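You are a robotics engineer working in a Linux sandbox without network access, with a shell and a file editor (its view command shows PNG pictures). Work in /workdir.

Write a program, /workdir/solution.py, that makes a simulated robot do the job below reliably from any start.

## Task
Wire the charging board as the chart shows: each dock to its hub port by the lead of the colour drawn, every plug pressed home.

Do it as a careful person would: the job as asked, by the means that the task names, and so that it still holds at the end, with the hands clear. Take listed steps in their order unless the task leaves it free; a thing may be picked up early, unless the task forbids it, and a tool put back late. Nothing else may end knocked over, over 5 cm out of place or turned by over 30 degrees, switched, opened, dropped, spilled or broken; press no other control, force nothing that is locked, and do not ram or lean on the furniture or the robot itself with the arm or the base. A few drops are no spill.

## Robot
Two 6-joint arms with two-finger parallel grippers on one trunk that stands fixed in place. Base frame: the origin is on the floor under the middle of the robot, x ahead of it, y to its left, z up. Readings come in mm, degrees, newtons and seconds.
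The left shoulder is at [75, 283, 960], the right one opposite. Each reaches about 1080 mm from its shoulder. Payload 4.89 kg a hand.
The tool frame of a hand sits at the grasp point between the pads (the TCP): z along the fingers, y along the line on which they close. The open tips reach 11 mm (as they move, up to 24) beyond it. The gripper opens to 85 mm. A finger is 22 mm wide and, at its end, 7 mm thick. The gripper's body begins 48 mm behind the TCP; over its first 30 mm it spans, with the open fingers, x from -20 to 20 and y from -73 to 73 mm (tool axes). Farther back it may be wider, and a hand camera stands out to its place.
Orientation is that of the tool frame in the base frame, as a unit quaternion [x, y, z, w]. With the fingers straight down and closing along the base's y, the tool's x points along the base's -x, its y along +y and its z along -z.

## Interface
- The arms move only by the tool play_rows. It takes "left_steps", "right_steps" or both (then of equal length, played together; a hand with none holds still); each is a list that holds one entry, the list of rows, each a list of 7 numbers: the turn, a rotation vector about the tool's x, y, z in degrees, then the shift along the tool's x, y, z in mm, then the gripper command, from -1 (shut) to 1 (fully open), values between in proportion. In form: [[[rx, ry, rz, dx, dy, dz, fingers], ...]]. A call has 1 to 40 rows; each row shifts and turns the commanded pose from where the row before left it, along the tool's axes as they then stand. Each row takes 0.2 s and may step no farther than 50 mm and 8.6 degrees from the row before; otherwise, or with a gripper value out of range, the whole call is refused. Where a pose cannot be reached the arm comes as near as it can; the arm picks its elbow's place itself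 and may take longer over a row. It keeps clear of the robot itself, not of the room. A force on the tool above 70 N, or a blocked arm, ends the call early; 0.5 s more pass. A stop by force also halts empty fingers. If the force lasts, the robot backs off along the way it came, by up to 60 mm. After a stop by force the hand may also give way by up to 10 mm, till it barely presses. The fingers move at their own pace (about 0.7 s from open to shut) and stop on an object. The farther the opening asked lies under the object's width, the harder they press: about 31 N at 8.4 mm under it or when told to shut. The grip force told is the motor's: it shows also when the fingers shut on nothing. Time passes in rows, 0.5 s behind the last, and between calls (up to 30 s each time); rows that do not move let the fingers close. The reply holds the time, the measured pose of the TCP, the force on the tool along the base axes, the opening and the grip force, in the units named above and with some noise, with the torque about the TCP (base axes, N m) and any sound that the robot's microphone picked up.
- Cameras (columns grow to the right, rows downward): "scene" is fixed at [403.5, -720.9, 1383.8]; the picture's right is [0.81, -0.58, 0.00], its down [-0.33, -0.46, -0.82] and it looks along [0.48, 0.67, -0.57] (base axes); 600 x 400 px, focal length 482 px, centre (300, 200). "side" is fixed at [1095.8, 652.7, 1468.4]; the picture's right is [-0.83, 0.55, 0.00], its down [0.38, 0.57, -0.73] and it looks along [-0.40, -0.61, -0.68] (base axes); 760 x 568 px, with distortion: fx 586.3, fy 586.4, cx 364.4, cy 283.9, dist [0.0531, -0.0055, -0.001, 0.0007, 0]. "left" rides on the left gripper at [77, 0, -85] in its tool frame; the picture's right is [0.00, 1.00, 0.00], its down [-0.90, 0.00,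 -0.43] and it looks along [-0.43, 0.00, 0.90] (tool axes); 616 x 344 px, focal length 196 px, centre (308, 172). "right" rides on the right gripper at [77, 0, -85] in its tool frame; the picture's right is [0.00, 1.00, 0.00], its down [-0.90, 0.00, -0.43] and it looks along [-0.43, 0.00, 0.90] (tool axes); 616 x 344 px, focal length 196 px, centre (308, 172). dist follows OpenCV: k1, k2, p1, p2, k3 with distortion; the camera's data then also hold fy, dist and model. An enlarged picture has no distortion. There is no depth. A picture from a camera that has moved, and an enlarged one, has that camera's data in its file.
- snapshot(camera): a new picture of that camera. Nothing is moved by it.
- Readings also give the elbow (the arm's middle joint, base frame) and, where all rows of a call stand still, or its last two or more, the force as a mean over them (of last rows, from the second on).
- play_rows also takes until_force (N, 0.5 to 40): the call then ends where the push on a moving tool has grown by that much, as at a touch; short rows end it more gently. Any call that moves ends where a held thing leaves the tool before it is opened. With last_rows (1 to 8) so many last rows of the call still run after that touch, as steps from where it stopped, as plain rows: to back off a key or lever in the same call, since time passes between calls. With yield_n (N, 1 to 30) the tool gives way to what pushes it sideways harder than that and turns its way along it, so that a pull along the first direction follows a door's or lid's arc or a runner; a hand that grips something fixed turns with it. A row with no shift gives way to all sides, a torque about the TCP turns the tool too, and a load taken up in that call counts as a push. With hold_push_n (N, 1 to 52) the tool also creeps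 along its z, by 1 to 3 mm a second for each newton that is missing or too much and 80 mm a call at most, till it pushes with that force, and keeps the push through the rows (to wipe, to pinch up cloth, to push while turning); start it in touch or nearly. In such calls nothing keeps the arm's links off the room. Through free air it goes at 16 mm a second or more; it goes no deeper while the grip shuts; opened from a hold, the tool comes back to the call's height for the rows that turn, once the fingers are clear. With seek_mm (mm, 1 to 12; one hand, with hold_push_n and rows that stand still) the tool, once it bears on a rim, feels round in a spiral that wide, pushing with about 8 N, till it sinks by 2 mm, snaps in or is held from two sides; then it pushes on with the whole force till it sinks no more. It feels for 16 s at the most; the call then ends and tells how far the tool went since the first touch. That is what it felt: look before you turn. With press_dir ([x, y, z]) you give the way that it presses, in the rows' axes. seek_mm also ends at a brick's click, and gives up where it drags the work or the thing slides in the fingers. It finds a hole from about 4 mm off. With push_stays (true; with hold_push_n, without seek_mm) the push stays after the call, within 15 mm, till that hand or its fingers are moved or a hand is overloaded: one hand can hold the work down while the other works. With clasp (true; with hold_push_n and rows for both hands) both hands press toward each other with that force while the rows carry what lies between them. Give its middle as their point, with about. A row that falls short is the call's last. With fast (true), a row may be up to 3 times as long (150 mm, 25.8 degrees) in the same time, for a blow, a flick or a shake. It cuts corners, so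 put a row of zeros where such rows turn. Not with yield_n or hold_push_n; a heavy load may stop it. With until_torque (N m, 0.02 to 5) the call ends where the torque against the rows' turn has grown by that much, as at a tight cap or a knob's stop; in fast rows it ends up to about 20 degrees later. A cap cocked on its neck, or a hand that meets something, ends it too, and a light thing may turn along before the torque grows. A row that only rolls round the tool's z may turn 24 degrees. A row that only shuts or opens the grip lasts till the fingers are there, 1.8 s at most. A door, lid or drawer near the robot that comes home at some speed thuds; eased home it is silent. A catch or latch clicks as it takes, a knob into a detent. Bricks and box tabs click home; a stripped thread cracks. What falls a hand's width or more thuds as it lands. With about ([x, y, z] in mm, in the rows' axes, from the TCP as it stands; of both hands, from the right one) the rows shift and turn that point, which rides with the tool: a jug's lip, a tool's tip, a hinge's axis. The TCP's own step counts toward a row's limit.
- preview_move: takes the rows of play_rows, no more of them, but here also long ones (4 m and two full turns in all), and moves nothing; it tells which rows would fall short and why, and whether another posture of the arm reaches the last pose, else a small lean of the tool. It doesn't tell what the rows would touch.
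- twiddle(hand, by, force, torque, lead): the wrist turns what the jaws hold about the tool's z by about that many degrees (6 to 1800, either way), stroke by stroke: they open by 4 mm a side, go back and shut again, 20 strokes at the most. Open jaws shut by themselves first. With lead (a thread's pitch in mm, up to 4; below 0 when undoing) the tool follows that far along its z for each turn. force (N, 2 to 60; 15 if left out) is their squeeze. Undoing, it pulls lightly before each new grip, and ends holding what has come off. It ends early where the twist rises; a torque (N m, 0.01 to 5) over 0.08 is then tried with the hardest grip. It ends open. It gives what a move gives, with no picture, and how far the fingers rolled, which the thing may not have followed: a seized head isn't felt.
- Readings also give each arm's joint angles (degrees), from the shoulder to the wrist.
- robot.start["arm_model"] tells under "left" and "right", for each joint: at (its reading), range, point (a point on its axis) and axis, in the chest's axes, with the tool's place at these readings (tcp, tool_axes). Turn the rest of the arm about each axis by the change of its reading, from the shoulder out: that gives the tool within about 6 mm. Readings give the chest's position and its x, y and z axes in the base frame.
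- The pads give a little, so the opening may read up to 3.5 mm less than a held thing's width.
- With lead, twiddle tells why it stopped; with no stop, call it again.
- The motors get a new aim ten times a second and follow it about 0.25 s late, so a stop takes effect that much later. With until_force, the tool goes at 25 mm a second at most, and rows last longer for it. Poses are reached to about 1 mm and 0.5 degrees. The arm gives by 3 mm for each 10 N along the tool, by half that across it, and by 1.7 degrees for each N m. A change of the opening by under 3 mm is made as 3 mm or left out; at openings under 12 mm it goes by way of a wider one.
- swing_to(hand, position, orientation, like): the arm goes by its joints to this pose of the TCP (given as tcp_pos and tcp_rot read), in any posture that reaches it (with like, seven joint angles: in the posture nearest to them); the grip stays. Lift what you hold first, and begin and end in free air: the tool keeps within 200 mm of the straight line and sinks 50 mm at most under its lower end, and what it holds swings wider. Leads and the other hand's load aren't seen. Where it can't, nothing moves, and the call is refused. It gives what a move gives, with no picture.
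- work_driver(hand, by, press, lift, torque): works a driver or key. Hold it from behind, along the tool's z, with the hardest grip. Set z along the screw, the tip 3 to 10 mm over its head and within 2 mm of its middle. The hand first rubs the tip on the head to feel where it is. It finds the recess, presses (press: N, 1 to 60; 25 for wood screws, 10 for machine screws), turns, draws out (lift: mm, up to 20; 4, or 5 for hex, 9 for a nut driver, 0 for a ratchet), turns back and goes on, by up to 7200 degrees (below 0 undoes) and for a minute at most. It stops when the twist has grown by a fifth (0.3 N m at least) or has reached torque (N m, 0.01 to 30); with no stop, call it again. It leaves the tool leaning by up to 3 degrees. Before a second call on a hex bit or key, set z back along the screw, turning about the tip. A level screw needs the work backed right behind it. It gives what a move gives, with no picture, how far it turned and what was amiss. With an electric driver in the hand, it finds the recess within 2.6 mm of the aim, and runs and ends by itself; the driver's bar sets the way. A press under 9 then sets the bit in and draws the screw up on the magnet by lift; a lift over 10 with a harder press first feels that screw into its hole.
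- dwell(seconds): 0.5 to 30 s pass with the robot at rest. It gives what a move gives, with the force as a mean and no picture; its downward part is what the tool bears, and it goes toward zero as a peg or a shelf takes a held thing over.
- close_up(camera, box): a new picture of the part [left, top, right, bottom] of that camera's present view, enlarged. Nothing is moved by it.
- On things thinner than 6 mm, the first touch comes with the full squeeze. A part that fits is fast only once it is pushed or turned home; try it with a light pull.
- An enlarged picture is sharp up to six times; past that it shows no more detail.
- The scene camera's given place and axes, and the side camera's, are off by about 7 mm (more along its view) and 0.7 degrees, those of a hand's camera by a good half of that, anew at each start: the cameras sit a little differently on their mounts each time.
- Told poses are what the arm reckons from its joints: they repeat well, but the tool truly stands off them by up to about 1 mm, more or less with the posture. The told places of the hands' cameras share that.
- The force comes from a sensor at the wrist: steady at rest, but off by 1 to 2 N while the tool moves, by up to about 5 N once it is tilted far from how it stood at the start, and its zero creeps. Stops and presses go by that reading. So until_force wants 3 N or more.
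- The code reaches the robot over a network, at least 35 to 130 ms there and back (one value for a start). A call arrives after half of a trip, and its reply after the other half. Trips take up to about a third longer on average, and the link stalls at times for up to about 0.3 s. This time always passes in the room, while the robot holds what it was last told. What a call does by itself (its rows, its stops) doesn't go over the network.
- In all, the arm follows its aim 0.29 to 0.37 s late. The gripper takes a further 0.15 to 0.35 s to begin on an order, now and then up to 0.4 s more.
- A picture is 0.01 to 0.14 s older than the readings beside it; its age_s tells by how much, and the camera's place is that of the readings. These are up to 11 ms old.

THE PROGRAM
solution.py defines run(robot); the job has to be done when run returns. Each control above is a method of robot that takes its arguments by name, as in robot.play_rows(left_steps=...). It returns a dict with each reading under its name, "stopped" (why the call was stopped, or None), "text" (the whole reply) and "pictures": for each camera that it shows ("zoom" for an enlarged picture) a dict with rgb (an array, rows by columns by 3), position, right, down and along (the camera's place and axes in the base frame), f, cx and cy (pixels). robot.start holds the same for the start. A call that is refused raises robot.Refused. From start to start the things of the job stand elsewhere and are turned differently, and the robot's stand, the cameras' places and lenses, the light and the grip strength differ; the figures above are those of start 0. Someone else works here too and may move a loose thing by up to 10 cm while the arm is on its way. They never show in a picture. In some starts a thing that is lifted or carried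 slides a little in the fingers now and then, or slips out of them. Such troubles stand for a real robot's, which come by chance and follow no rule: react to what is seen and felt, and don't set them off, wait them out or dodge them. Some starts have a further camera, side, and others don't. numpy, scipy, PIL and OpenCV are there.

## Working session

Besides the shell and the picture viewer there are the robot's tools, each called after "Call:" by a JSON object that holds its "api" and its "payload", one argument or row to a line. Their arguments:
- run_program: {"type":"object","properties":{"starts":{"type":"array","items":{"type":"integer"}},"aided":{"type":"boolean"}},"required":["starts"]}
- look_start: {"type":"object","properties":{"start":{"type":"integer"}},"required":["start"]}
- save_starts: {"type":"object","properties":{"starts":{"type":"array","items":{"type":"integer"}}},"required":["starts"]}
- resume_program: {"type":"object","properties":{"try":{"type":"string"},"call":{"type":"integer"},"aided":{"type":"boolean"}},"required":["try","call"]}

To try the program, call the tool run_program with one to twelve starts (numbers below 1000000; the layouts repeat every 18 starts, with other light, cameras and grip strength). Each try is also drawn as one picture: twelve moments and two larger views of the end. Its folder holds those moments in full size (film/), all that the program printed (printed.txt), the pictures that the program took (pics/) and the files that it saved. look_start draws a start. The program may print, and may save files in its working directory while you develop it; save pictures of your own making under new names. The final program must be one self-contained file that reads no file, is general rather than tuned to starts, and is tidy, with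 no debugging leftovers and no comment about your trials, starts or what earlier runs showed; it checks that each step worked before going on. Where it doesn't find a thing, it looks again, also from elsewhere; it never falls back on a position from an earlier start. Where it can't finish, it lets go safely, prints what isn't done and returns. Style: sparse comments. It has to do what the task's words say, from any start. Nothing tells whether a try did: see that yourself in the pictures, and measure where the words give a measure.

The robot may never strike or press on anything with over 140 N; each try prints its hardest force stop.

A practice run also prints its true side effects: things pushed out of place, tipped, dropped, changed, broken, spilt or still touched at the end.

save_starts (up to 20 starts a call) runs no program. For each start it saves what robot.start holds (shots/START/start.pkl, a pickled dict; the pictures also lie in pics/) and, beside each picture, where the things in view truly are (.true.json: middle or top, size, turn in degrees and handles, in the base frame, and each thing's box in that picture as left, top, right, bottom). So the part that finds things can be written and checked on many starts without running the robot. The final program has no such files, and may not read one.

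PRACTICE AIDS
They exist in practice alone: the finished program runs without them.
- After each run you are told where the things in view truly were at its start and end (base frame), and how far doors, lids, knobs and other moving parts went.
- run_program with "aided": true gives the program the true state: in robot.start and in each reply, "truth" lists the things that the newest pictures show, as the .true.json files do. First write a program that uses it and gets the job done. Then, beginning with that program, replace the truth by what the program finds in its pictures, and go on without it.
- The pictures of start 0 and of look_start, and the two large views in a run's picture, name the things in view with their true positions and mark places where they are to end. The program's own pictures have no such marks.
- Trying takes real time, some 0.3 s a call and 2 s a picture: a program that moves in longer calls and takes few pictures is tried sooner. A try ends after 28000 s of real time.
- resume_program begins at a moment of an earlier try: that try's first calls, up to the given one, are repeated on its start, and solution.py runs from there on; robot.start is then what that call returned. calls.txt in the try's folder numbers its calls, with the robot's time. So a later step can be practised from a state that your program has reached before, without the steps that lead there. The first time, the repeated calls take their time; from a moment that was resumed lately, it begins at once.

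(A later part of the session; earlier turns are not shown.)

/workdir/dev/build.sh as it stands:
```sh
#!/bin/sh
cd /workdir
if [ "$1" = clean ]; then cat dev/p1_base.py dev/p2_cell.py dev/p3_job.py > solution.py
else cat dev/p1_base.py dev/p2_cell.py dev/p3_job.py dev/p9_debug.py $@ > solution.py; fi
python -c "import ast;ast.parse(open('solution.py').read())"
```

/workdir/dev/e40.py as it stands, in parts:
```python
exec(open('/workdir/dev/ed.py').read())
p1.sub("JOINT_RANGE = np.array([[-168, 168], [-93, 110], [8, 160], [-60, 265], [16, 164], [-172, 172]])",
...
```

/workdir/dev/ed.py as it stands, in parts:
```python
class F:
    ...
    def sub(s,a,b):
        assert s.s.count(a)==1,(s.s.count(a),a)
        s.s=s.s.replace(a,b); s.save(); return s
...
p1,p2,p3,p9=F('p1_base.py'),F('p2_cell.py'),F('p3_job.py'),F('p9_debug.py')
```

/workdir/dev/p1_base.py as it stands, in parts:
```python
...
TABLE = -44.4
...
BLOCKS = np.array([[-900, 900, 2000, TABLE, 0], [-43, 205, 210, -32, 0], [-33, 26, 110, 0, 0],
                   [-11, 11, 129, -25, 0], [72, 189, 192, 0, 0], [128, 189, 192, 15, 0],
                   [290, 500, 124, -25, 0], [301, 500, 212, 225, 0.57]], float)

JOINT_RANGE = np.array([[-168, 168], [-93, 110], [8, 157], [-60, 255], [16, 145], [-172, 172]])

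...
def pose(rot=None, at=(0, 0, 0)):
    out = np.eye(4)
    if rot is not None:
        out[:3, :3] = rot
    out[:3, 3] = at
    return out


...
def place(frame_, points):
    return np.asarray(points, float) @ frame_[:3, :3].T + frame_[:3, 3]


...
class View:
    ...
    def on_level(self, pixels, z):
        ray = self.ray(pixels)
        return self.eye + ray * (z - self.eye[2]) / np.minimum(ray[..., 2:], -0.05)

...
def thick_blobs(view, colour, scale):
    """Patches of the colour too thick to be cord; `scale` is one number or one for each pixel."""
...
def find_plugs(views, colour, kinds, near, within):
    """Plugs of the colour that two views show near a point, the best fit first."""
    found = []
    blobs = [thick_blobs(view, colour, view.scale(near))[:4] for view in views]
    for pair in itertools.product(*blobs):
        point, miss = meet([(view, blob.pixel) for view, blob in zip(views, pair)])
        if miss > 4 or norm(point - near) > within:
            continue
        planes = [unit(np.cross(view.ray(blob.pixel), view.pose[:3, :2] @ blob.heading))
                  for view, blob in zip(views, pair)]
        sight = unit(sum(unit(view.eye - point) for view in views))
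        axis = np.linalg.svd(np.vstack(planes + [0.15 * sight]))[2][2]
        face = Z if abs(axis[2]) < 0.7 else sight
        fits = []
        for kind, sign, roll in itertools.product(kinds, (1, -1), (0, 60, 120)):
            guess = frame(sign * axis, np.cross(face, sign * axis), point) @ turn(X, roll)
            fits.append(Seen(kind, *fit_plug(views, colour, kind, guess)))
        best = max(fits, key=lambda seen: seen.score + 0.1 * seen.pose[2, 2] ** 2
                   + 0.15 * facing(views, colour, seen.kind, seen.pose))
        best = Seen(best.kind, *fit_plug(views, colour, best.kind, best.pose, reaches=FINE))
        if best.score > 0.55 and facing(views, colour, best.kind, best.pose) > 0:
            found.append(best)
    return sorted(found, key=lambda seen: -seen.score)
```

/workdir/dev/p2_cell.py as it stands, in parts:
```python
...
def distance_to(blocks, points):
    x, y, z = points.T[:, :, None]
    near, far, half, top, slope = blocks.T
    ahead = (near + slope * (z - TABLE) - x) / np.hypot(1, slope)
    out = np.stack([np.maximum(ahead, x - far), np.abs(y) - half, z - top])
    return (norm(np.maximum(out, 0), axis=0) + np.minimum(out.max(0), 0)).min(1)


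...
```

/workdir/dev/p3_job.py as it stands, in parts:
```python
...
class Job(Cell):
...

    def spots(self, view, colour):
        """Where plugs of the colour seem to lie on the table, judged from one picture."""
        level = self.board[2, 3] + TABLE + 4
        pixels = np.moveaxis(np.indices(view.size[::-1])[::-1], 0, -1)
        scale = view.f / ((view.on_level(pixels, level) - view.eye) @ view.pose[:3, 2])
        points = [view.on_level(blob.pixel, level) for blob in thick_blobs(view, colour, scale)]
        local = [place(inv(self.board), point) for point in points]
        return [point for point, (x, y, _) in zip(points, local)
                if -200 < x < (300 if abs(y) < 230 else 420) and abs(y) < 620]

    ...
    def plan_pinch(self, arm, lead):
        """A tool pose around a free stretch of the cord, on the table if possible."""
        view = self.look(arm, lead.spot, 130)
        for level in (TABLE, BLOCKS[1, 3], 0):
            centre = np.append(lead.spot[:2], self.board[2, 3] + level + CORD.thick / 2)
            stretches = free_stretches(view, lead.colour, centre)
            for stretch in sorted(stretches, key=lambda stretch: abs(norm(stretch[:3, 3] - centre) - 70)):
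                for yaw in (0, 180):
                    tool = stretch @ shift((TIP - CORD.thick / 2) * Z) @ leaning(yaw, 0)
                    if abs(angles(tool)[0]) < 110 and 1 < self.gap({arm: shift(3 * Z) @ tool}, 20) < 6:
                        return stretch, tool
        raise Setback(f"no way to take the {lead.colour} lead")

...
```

```bash
cd /workdir && sed -n 400,760p dev/p3_job.py; cat dev/p9_debug.py
```

```text
        """A last look, from just before the grasp."""
        view = self.look(arm, plug[:3, 3], 32)
        plug, score = refit([view], lead.colour, kind, plug, play)
        if score < 0.45 or facing([view], lead.colour, kind, plug) < -0.3:
            raise Setback(f"the {lead.colour} plug is not where it was")
        return plug

    def close_on(self, arm, lead, end, kind, plug, play):
        opening = arm.spread
        self.grip(arm, 0)
        measured = arm.opening
        grips = [(sides, inv(arm.tool) @ rolled) for sides, rolled in rolls(kind, plug)
                 if abs(measured - sides.width) < 2.2]
        if not grips:
            self.grip(arm, max(opening, measured + 6))
            self.glide(arm, arm.aim @ shift(-40 * Z))
            raise Setback(f"the fingers have closed to {measured} mm, not on the {lead.colour} plug")
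        kind, grip = min(grips, key=lambda option: option[1][1, 1])
        arm.hold = Hold(lead, end, kind, frame(grip[:3, 0] * [1, 0, 1], -Y, grip[:3, 3] * [1, 0, 1]))
        arm.hold.askew = abs(measured - kind.width) > 1 and end.kind != ROUND_PLUG
        self.check_grip(arm, play)

    def check_grip(self, arm, play, views=None):
        """Measure how the plug sits in the fingers; False if the pictures don't show it."""
        hold = arm.hold
        plug = arm.tool @ hold.grip
        views = views or [self.look(arm, plug[:3, 3], 28)]
        plug, score = refit(views, hold.lead.colour, hold.kind, plug, play, arm.tool)
        hold.doubtful = score < 0.35
        if not hold.doubtful:
            hold.grip = inv(arm.tool) @ plug
        return not hold.doubtful

    @property
    def handover(self):
        """Where a hanging plug is offered: over the hub, in easy reach of both arms."""
        return np.array([min(self.board[0, 3] + 20, 700), 0, self.board[2, 3] + OFFER])

    def hang_pose(self, arm, yaw=90):
        rise = np.radians(arm.hold.slant - SLANT)
        back = shift([-DROOP[0] * np.cos(rise), 0, DROOP[1] + 30 * np.sin(rise)])
        return (shift(self.handover) @ turn(Z, -yaw * arm.side) @ back @ leaning(0, SLANT - 90)
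                @ shift(-arm.hold.grip[:3, 3]))

    def sight_hanging(self, holder):
        """Hold the lead up, each time turned another way, and look at its loose plug from one side after another."""
        hold, taker, views = holder.hold, self.other(holder), []
        lead, kind = hold.lead, hold.lead.opposite(hold.end).kind
        yaw = (90, 120, 150)[hold.offers]
        hold.offers += 1
        hang = next(filter(holder.reaches, [self.hang_pose(holder, yaw)]), self.hang_pose(holder))
        for yaw, distance, radius in HANGING_VIEWS:
            stances = [(yaw * taker.side, lean) for lean in (54, 44, 34)]
            for tool in self.viewpoints(taker, self.handover, stances, distance)[:1]:
                if views:
                    self.travel({taker: tool}, {taker: LOW})
                else:
                    self.travel_both((holder, hang), (taker, tool), {holder: HIGH})
                    self.wait(8)
                view = self.look(taker, self.handover, radius)
                plugs = [seen for earlier in views if parallax(earlier.eye, view.eye, self.handover) > 26
                         for seen in find_plugs([earlier, view], lead.colour, [kind], self.handover, 200)]
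                if plugs:
                    return max(plugs, key=lambda seen: seen.score)
                views.append(view)
        raise Setback(f"the loose {lead.colour} plug is not in sight")

    def hanging_grasps(self, holder, end, seen):
        """The ways to take a hanging plug, with the hand more or less following its tilt."""
        taker = self.other(holder)
        most = min(25 / max(np.degrees(np.arccos(-seen.pose[2, 0])), 1), 1)
        for kind, plug in rolls(seen.kind, seen.pose):
            stance = self.stance(taker, end, kind)
            for upright in (0, most / 2, most):
                goal = straightened(plug, upright) @ grasp(kind, SLANT)
                way = (goal, straightened(plug, upright) @ shift([-20, 0, 70]) @ grasp(kind, SLANT))
                yaw, lean, roll = angles(goal) * [taker.side, 1, 1]
                if (stance.watch is not None and -45 < yaw < 135 and abs(roll) < 60
                        and all(self.gap({holder: holder.aim, taker: tool}) > 10 for tool in way)):
                    yield (stance.cost + self.crowding(goal) + 60 * upright + abs(yaw - 80) / 10
                           + max(abs(yaw - 45) - 60, 0) + max(abs(roll) - 25, 0)), kind, plug, upright

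    def take_hanging(self, holder):
        lead, taker = holder.hold.lead, self.other(holder)
        end = lead.opposite(holder.hold.end)
        lead.spot = self.handover - (OFFER - TABLE) * Z
        taker.spread = end.kind.width + 26
        options = list(self.hanging_grasps(holder, end, self.sight_hanging(holder)))
        if not options:
            raise Setback(f"the loose {lead.colour} plug hangs the wrong way round")
        _, kind, plug, upright = min(options, key=lambda option: option[0])
        offset = grasp(kind, SLANT)
        self.travel({taker: straightened(plug, upright) @ shift([-20, 0, 70]) @ offset}, {taker: LOW})
        self.glide(taker, straightened(plug, upright) @ shift([-20, 0, 25]) @ offset, step=20)
        plug = self.confirm(taker, lead, kind, plug, HANGING)
        self.glide(taker, straightened(plug, upright) @ offset, step=12)
        self.close_on(taker, lead, end, kind, plug, LEVELLED)

    def let_go(self, arm):
        width, arm.hold = arm.hold.kind.width, None
        self.grip(arm, width + 13)
        self.glide(arm, arm.aim @ shift(-90 * Z), step=30)

    def holding_at(self, arm, outward, up, yaw, lean):
        """The pose that has the held plug beside or above the place of handover."""
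        return (shift(self.handover + [0, -outward * arm.side, up]) @ leaning(yaw * arm.side, lean)
                @ shift(-arm.hold.grip[:3, 3]))

    def go_abreast(self):
        """From side by side the hands can go anywhere without winding the cord round themselves."""
        self.travel({arm: self.holding_at(arm, 95, 40, 45, SLANT) for arm in self.arms})

    def let_hang(self, arm):
        """Give up a grip so that the plug hangs from the other hand."""
        keeper = self.other(arm)
        if keeper.aim[2, 3] < arm.aim[2, 3] + 200:
            self.go_abreast()
            lean = np.clip(arm.hold.slant, SLANT, 60)
            lowest = self.holding_at(arm, 0, 25 + abs(arm.hold.slant - lean) / 3, 60, lean)
            self.travel({keeper: self.hang_pose(keeper), arm: lowest})
        self.let_go(arm)

    def lay_down(self, arm):
        """Lay the lead out where there is room beside the board, the hanging plug first."""
        lead = arm.hold.lead
        if all(end.state == LOOSE for end in lead.ends):
            taken = [place(inv(self.board), other.spot) for other in self.leads
                     if other is not lead and not other.done and other.spot is not None]
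            lanes = sorted((60, 0, 120, -60, 170), key=lambda x: -min(
                [90] + [abs(x - spot[0]) for spot in taken if spot[1] * arm.side < 0]))
            for x, yaw in itertools.product(lanes, (90, 65)):
                hand = leaning(-yaw * arm.side, SLANT - 90) @ shift(-arm.hold.grip[:3, 3])
                way = [shift(place(self.board, [x, -out * arm.side, TABLE + up])) @ hand
                       for out, up in ((380, 380), (380, 320), (340, 150), (290, 60))]
                if all(self.gap({arm: tool}) > 10 for tool in way):
                    break
            self.bring(arm, way[0], HIGH)
            self.glide(arm, *way[1:], step=25)
            self.push(arm, self.gap({arm: arm.aim}) - 3, 4)
            lead.spot, lead.searches = place(self.board, [x, -430 * arm.side, TABLE]), 0
        self.let_go(arm)

    # ------------------------------------------------------------ plugging

    def sight_in(self, arm):
        """Measure the held plug against the socket below it, with the cameras of both hands."""
        end, other = arm.hold.end, self.other(arm)
        own = self.look(arm, place(arm.board, end.socket + 28 * Z), 34)
        anchor(own, arm.board, end, 3)
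        side = self.look(other, place(other.board, end.socket + 20 * Z), 34)
        side.pose = arm.board @ inv(other.board) @ side.pose
        anchor(side, arm.board, end, 6)
        if not self.check_grip(arm, CARRIED, [own, side]):
            self.check_grip(arm, SLID, [own])

    def plug_in(self, arm):
        hold = arm.hold
        end, stance = hold.end, self.stance(arm, hold.end, hold.kind, hold.grip)
        home = seat(arm, end, stance.yaw)
        hover = shift((end.kind.metal + 14) * Z) @ home
        hold.doubtful = stance.watch is None
        if self.other(arm).hold:
            self.go_abreast()
        self.approach(arm, hover @ inv(hold.grip), stance)
        for width in (3, 4, 5):
            self.sight_in(arm)
            if not arm.hold.fit_to_start:
                break
            if self.start_plug(arm, home, width) and self.press_home(arm, stance.yaw):
                end.state = HOME
                return self.let_go(arm)
            self.glide(arm, shift(10 * Z) @ arm.aim, hover @ inv(arm.hold.grip), step=8)
        arm.hold.doubtful = True
        raise Setback(f"the {hold.lead.colour} plug needs a new grip")

    def start_plug(self, arm, home, width):
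        """Put the tip gently into the socket, feeling for it if it lands on the rim; True if it is in."""
        def entered():
            return place(inv(arm.board) @ arm.tool, hold.tip)[2] < -2.4

        hold = arm.hold
        self.sounds.discard("snap")
        touch = shift(hold.kind.metal * Z) @ home @ inv(hold.grip)
        self.push(arm, 22, 11, 0.7 * self.lower(arm, touch, hold.tip, [9, 4]))
        if not entered():
            self.seek(arm, width)
        return entered()

    def regrip(self, arm):
        """Take a better hold of a plug whose tip is in its socket."""
        hold, arm.hold = arm.hold, None
        plug = arm.tool @ hold.grip
        self.grip(arm, hold.kind.width + 7)
        self.glide(arm, plug @ grasp(hold.kind, SLANT), step=5)
        self.close_on(arm, hold.lead, hold.end, hold.kind, plug, SLID)

    def press_home(self, arm, yaw):
        """Press the plug on; True if it is then heard or seen to be home."""
        if not arm.hold.fit_to_press:
            self.regrip(arm)
        for force in (22, 28):
            before = arm.tool[2, 3]
            self.push(arm, 24, force)
            if "snap" in self.sounds:
                return True
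            if before - arm.tool[2, 3] < 0.8:
                break
        lead, end = arm.hold.lead, arm.hold.end
        seen = self.standing(self.look(arm, seat(arm, end)[:3, 3], 30), arm, lead, end, yaw)
        return seen is not None and seen[0] < 0.8 and seen[1] < 3

    @staticmethod
    def standing(view, arm, lead, end, yaw=0):
        """How far a plug stands out of its socket (endless if that is empty) and leans; None if neither shows."""
        home, front, kind = seat(arm, end, yaw), end.kind.length / 2, end.sides(yaw)
        plug, score = refit([view], lead.colour, kind, home, STANDING, arm.tool if arm.hold else None, front)
        if score > 0.35 and coverage(view, lead.colour, kind, plug) > 0.7:
            return front - place(inv(home) @ plug, front * X)[0], abs(rotvec(home, plug)[2])
        return (np.inf, 0) if find_socket(view, arm.board, end.socket, end.kind, 3)[1] > 0.85 else None

    def unplug(self, lead, end):
        """Take a plug out again, to put it in anew or so that the other end can be taken hanging."""
        arm = min((arm for arm in self.arms if not arm.hold), key=lambda arm: self.share_cost(arm, lead, end))
        stance = self.stance(arm, end)
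        kind, home = end.sides(stance.yaw), seat(arm, end, stance.yaw)
        arm.spread = kind.width + 13
        self.approach(arm, home @ grasp(kind, SLANT) @ shift(-35 * Z), stance)
        proud, _ = self.standing(self.look(arm, home[:3, 3], 32), arm, lead, end, stance.yaw) or (0, 0)
        end.state = LOOSE
        if proud > kind.metal:
            raise Setback(f"the {lead.colour} plug is not in its socket")
        plug = shift(max(proud, 0) * Z) @ home
        self.glide(arm, plug @ grasp(kind, SLANT), step=12)
        self.close_on(arm, lead, end, kind, plug, SLID)
        lead.setbacks += 1
        self.glide(arm, shift(18 * Z) @ arm.aim, step=5)
        self.sounds.discard("pop")
        self.check_grip(arm, (4, *SLID[1:]))

    def step(self, lead):
        holders = [arm for arm in self.arms if arm.hold]
        poor = [arm for arm in holders if not arm.hold.fit_to_start]
        started = [end for end in lead.ends if end.state == STARTED]
        home = [end for end in lead.ends if end.state == HOME]
        if len(holders) == 2 and poor:
            self.let_hang(poor[0])
        elif len(holders) == 2:
            self.plug_in(next(arm for arm in holders if arm.hold.end is lead.dock))
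        elif started:
            self.unplug(lead, started[0])
        elif home and holders and not poor:
            self.plug_in(holders[0])
        elif home:
            self.unplug(lead, home[0])
        elif holders and holders[0].hold.offers < 3:
            self.take_hanging(holders[0])
        elif holders:
            self.lay_down(holders[0])
        else:
            self.pick_up(lead)

    def wire(self, lead):
        limit = lead.setbacks + PATIENCE
        for _ in range(25):
            if lead.done or lead.setbacks >= limit:
                break
            try:
                self.step(lead)
            except (Setback, np.linalg.LinAlgError, cv2.error) as setback:
                print(setback)
                lead.setbacks += 1
        self.empty_hands()

    def empty_hands(self):
        for arm in sorted(self.arms, key=lambda arm: arm.aim[2, 3]):
            try:
                if arm.hold and self.other(arm).hold:
                    self.let_hang(arm)
                elif arm.hold:
                    self.lay_down(arm)
            except Setback:
                lower_first = arm.hold and not self.other(arm).hold
                arm.hold = None
                if lower_first:
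                    self.push(arm, max((arm.aim - self.board)[2, 3] - TABLE - 30, 1), 4)
                self.grip(arm, 40)

    def inspect(self):
        """Look at every plug that should be home, from elsewhere if it doesn't show."""
        unsure = [(lead, end) for lead in self.leads for end in lead.ends if end.state != LOOSE]
        for stance in ((0, 35), (30, 30), (-30, 30), (0, 15)):
            waiting = sorted(unsure, key=lambda pair: (-pair[1].socket[1] // 90, pair[1].socket[0]))
            while waiting:
                first = waiting[0][1].socket
                group = [(lead, end) for lead, end in waiting
                         if end.socket[0] == first[0] and norm(end.socket - first) < 100]
                waiting = [pair for pair in waiting if pair not in group]
                point = place(self.board, np.mean([end.socket for _, end in group], axis=0) + 15 * Z)
                arm = self.nearer(point)
                arm.spread = 15
                for tool in self.viewpoints(arm, point, [stance], 330):
                    self.bring(arm, tool)
                    view = self.look(arm, point, 50)
                    for lead, end in group:
                        seen = self.standing(view, arm, lead, end)
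                        if seen is not None:
                            end.judge(*seen)
                            unsure.remove((lead, end))
        for _, end in unsure:
            if "pop" in self.sounds:
                end.judge(2, 0)
        self.sounds.clear()

    def wire_all(self):
        """Leads that lie on top go first, then those for the inner docks, so that the hands can work from outside."""
        for _ in range(14):
            waiting = {lead.colour: lead for lead in self.leads if not lead.done}
            if not waiting:
                return
            self.wire(min(waiting.values(), key=lambda lead: (
                lead.setbacks // PATIENCE,
                any(lead.colour not in waiting[colour].under for colour in lead.under & waiting.keys()),
                abs(lead.dock.socket[1]))))
            if "pop" in self.sounds or all(lead.done for lead in self.leads):
                self.inspect()

    def finish(self):
        self.empty_hands()
        try:
            self.travel({arm: self.resting(arm) for arm in self.arms})
        except Setback as setback:
            print(setback)
        for lead in self.leads:
            if not lead.done:
                print(f"not done: the {lead.colour} lead (hub plug {lead.hub.state}, dock plug {lead.dock.state})")
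        if not self.leads:
            print("not done: no lead is wired")
        elif all(lead.done for lead in self.leads):
            print("all leads are home")


def run(robot):
    job = Job(robot)
    try:
        job.prepare()
        job.survey()
        job.wire_all()
    except Exception as trouble:
        print("giving up:", trouble)
    job.finish()


# ======================= development wrapper
import pickle, time, traceback, functools
np.set_printoptions(precision=2, suppress=True, linewidth=170)
class Spy:
    def __init__(s, robot):
        s.r = robot; s.start = robot.start; s.Refused = robot.Refused; s.n = 0; s.t = robot.start['time']; s.truth = {}; s.pics = 0; s.last = robot.start
    def __getattr__(s, name):
        def call(**kw):
            reply = getattr(s.r, name)(**kw)
            s.n += 1; s.t = reply.get('time', s.t)
            if name in ('play_rows', 'dwell'): s.last = reply
            if reply.get('truth') and name in ('snapshot', 'close_up'):
                s.truth = reply['truth']
            for pic in reply.get('pictures', {}).values():
                s.pics += 1
                LOG['pics'].append((s.n, {k: v for k, v in pic.items() if k != 'rgb'}, cv2.imencode('.png', pic['rgb'])[1]))
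            for line_ in reply['text'].split('\n'):
                if 'heard' in line_ or 'reach' in line_: say('   ~', line_[:200])
            if reply.get('stopped') and 'as much as was asked' not in reply['stopped']: say('   felt' if 'seek_mm' in kw else '   STOP', reply['stopped'][:200])
            return reply
        return call
LOG = {'pics': [], 'fits': [], 'states': {}}
SPY = None
def say(*a):
    print(f'[{SPY.n} {SPY.t:.0f}s]' if SPY else '', *a)
def six(T):
    return np.concatenate([T[:3, 3], Rotation.from_matrix(T[:3, :3]).as_euler('xyz', degrees=True)])
def wrap(obj, name, after=None, before=None):
    g = globals() if obj is None else None
    f = g[name] if g else getattr(obj, name)
    def w(*a, **k):
        if before: before(*a, **k)
        r = f(*a, **k)
        if after: after(r, *a, **k)
        return r
    if g: g[name] = w
    else: setattr(obj, name, w)
def truths(colour):
    return [(t['size'][0], t['centre'], t.get('yaw'), t.get('tilt')) for t in (SPY.truth or []) if t['name'] == colour + ' plug']
def mid(kind, plug):
    return place(plug, [(kind.metal - RELIEF) / 2, 0, 0])
def ginfo(h):
    return f'grip {h.grip[:3,3]} slant {h.slant:.1f} over {h.overhang:.1f} fit {int(h.fit_to_start)}{int(h.fit_to_press)}'
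for n_ in ('pick_up', 'take_hanging', 'plug_in', 'let_hang', 'unplug', 'regrip', 'seek', 'lay_down', 'pinch_cord'):
    if hasattr(Job, n_):
        wrap(Job, n_, before=lambda s, x, *a, n_=n_, **k: say('==', n_, getattr(x, 'name', ''), getattr(x, 'colour', '') or (x.hold.lead.colour if getattr(x, 'hold', None) else '')))
wrap(Job, 'calibrate', after=lambda r, s, arm: say('calib', arm.name, six(arm.board), six(arm.fix), arm.gains))
wrap(None, 'find_plugs', after=lambda r, views, colour, *a: say('find_plugs', [(p.kind.width, mid(p.kind, p.pose), round(np.degrees(np.arctan2(p.pose[1, 1], p.pose[0, 1]))), p.pose[2, :2], round(float(p.score), 2), round(float(facing(views, colour, p.kind, p.pose)), 2)) for p in r], truths(colour)))
_fit = refit
def refit(views, colour, kind, guess, play, tool=None, pivot=0):
    r = _fit(views, colour, kind, guess, play, tool, pivot)
    say('  fit', len(views), colour, kind.width, 'moved', six(inv(guess) @ r[0]), 'score %.2f cov %.2f' % (r[1], coverage(views[0], colour, kind, r[0])), *([mid(kind, r[0]), 'tilt %.1f' % np.degrees(np.arccos(-r[0][2, 0])), truths(colour)] if len(views) > 1 else []))
    LOG['fits'].append(dict(n=SPY.n, views=[(v.n, v.pose) for v in views], gains=[v.gains for v in views], colour=colour, kind=tuple(kind), guess=guess, play=play, pivot=pivot, reaches=WIDE, tool=tool, out=r))
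    return r
_pr = Job.standing
def _proud(view, arm, lead, end, yaw=0):
    r = _pr(view, arm, lead, end, yaw); say('  proud', lead.colour, end.socket, r and np.array(r)); return r
Job.standing = staticmethod(_proud)
wrap(Job, 'approach', before=lambda s, arm, goal, st: say('  stance', arm.name, 'cost %.0f yaw' % st.cost, st.yaw, 'watch', st.watch is not None and angles(st.watch)))
_hg = Job.hanging_grasps
def _hanging(s, holder, end, seen):
    r = list(_hg(s, holder, end, seen))
    say('  options', [(round(c), k.width, round(u, 2), angles(straightened(p, u) @ grasp(k, SLANT)).round().tolist()) for c, k, p, u in sorted(r, key=lambda o: o[0])[:4]]); return r
Job.hanging_grasps = _hanging
wrap(Job, 'seek', after=lambda r, s, arm, w: say('  sought', w, 'tip', place(inv(arm.board) @ arm.tool, arm.hold.tip) - arm.hold.end.socket))
wrap(Job, 'check_grip', after=lambda r, s, arm, *a: say('  ', arm.name, 'open', arm.opening, SPY.last[arm.name + '_gripper_force'], ginfo(arm.hold)))
def _pushed(r, s, arm, by, force, nudge=0):
    e = (arm.tool - arm.aim)[:3, 3]
    extra = ''
    if arm.hold:
        h = arm.hold
        extra = f'tip {place(inv(arm.board) @ arm.tool @ h.grip, (h.kind.length / 2 + h.kind.metal) * X) - h.end.socket}'
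    say('  push', force, r, 'nudge', nudge, 'tool', arm.tool[:3, 3], 'err', e, 'F', SPY.last[arm.name + '_wrist_force'], extra)
wrap(Cell, 'push', after=_pushed)
_fs = find_socket
def find_socket(view, board, at, kind, reach, grain=0.25):
    r = _fs(view, board, at, kind, reach, grain)
    if grain != 0.25: say('  socket', at, 'off', r[0] - at, 'score %.2f' % r[1])
    return r
wrap(Job, 'survey', after=lambda r, s: say('survey', [(l.colour, l.spot, l.under) for l in s.leads]))
wrap(Job, 'inspect', before=lambda s: say('== inspect'), after=lambda r, s: say('inspected', [(l.colour, l.hub.state, l.dock.state) for l in s.leads]))
_vinit = View.__init__
def _view(s, *a):
    _vinit(s, *a); s.n = SPY.n; s.gains = a[2] if len(a) > 2 else 1
View.__init__ = _view
def dump_state(job):
    def end(e): return (tuple(e.kind), e.socket, e.state)
    return dict(board=job.board, leads=[(l.colour, end(l.hub), end(l.dock), {k: v for k, v in vars(l).items() if k not in ('colour', 'hub', 'dock', 'ends', 'picks')}) for l in job.leads],
                arms=[({k: v for k, v in vars(a).items() if k != 'hold'}, a.hold and (a.hold.lead.colour, a.hold.end is a.hold.lead.dock, tuple(a.hold.kind), a.hold.grip, a.hold.doubtful)) for a in job.arms])
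def load_state(robot, st):
    job = Job.__new__(Job); job.robot = robot; job.board = st['board']; job.blocks = BLOCKS; job.sounds = set(); job.leads = []; job.arms = []
    def end(t):
        e = End(Kind(*t[0]), t[1]); e.state = t[2]; return e
    for c, h, d, rest in st['leads']:
        l = Lead(c, end(h), end(d)); vars(l).update(rest); job.leads.append(l)
    for d, h in st['arms']:
        a = Arm.__new__(Arm); vars(a).update(d); a.hold = None
        if h:
            l = next(l for l in job.leads if l.colour == h[0]); a.hold = Hold(l, l.ends[h[1]], Kind(*h[2]), h[3]); a.hold.doubtful = h[4]
        job.arms.append(a)
    return job
for n_ in ('step', 'inspect'):
    wrap(Job, n_, before=lambda s, *a: LOG['states'].__setitem__(SPY.n, pickle.dumps(dump_state(s))))
def traced(name):
    f = getattr(Job, name)
    def w(*a, **k):
        try: return f(*a, **k)
        except Setback: raise
        except Exception:
            traceback.print_exc(file=__import__('sys').stdout); raise
    setattr(Job, name, w)
for n_ in ('prepare', 'survey', 'step', 'inspect', 'empty_hands'): traced(n_)
wrap(Job, 'plan_pinch', after=lambda r, s, arm, lead: say('  pinch', r[0][:3, 3], 'tool', r[1][:3, 3], angles(r[1])))
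wrap(Job, 'plan_pick', after=lambda r, s, arm, lead: r and say('  pick', 'hub' if r.end is lead.hub else 'dock', 'cost %.1f slant %d open %.1f' % (r.cost, r.slant, r.opening), 'width', r.kind.width, 'roll %.2f' % r.plug[2, 1], 'tool', angles(unrolled(r.plug) @ r.offset)))
_init = Setback.__init__
def _setback(s, *a):
    say('!! setback', *a); _init(s, *a)
    LOG['n'] = LOG.get('n', 0) + 1
    if LOG['n'] == MAXSET + 1: raise RuntimeError('too many setbacks')
MAXSET = 14
Setback.__init__ = _setback
def final_pics(spy):
    spy.close_up(camera='scene', box=[150, 110, 450, 310])
_run = run
def run(robot):
    global SPY
    SPY = Spy(robot)
    t0 = time.process_time()
    import sys, re
    real, sys.stdout = sys.stdout, open('log.txt', 'w', buffering=1)
    try:
        _run(SPY)
    except Exception:
        traceback.print_exc(file=__import__('sys').stdout)
    try: final_pics(SPY)
    except Exception: traceback.print_exc(file=__import__('sys').stdout)
    say('END pics', SPY.pics, 'cpu %.0f' % (time.process_time() - t0))
    pickle.dump(LOG, open('log.pkl', 'wb'))
    sys.stdout.close(); sys.stdout = real
    for l in open('log.txt'):
        if re.search(r'setback|heard: [^s]|STOP|Error|not done|all leads|giving up|END|== (let_hang|unplug|regrip|lay_down|pinch_cord)|reach', l): print(l.rstrip()[:130])
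```

```bash
cd /workdir && cat dev/ed.py && cat dev/sum.sh && python - <<'EOF'
exec(open('dev/ed.py').read())
p3.sub('''    def spots(self, view, colour):
        """Where plugs of the colour seem to lie on the table, judged from one picture."""
        level = self.board[2, 3] + TABLE + 4
        pixels = np.moveaxis(np.indices(view.size[::-1])[::-1], 0, -1)
        scale = view.f / ((view.on_level(pixels, level) - view.eye) @ view.pose[:3, 2])
        points = [view.on_level(blob.pixel, level) for blob in thick_blobs(view, colour, scale)]
''', '''    def landing(self, view, pixel):
        """Where a plug that shows at this pixel lies: on the hub or a dock, on the board, or on the table."""
        for top in LEVELS[::-1]:
            point = view.on_level(pixel, self.board[2, 3] + top + 4)
            if distance_to(BLOCKS, place(inv(self.board), [point]))[0] < 5:
                break
        return point

    def spots(self, view, colour):
        """Where plugs of the colour seem to lie, judged from one picture."""
        level = self.board[2, 3] + TABLE + 4
        pixels = np.moveaxis(np.indices(view.size[::-1])[::-1], 0, -1)
        scale = view.f / ((view.on_level(pixels, level) - view.eye) @ view.pose[:3, 2])
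        points = [self.landing(view, blob.pixel) for blob in thick_blobs(view, colour, scale)]
''')
p3.sub('for level in (TABLE, BLOCKS[1, 3], 0):', 'for level in LEVELS:')
p1.sub('''[301, 500, 212, 225, 0.57]], float)
''', '''[301, 500, 212, 225, 0.57]], float)
LEVELS = BLOCKS[:3, 3]
''')
p1.sub('''            found.append(best)
    return sorted(found, key=lambda seen: -seen.score)''', '''            found.append((best, set(map(id, pair))))
    return [seen for seen, pair in found if not any(rival.score > seen.score and pair & used for rival, used in found)]''')
p1.sub('"""Plugs of the colour that two views show near a point, the best fit first."""', '"""Plugs of the colour that two views show near a point; no patch of colour counts twice."""')
EOF
grep -n "find_plugs" dev/p3_job.py; grep -n "LEVELS" dev/p*.py
```

```text
class F:
    def __init__(s,p): s.p='/workdir/dev/'+p; s.s=open(s.p).read()
    def sub(s,a,b):
        assert s.s.count(a)==1,(s.s.count(a),a)
        s.s=s.s.replace(a,b); s.save(); return s
    def between(s,a,b,new):
        i=s.s.index(a); j=s.s.index(b,i); s.s=s.s[:i]+new+s.s[j:]; s.save(); return s
    def save(s): open(s.p,'w').write(s.s)
p1,p2,p3,p9=F('p1_base.py'),F('p2_cell.py'),F('p3_job.py'),F('p9_debug.py')
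#!/bin/sh
# brief of runs
for r in "$@"; do for d in /workdir/runs/$(printf %03d $r)_*; do echo "#### $d"; grep -a "setback\|heard: [^s]\|STOP\|Traceback\|Error\|not done\|all leads\|END\|== \(let_hang\|unplug\|regrip\|lay_down\|pinch_cord\)\|reach" $d/log.txt | cut -c1-170; echo "pushes: 11:$(grep -ac 'push 11' $d/log.txt) 22:$(grep -ac 'push 22' $d/log.txt) 28:$(grep -ac 'push 28' $d/log.txt) 34:$(grep -ac 'push 34' $d/log.txt)"; done; done
338:                plugs = find_plugs(views, lead.colour, [end.kind for end in lead.ends], lead.spot, 90)
469:                         for seen in find_plugs([earlier, view], lead.colour, [kind], self.handover, 200)]
dev/p1_base.py:40:LEVELS = BLOCKS[:3, 3]
dev/p3_job.py:204:        for top in LEVELS[::-1]:
dev/p3_job.py:370:        for level in LEVELS:
```

```bash
cd /workdir && dev/build.sh
```

```text
(no output)
```

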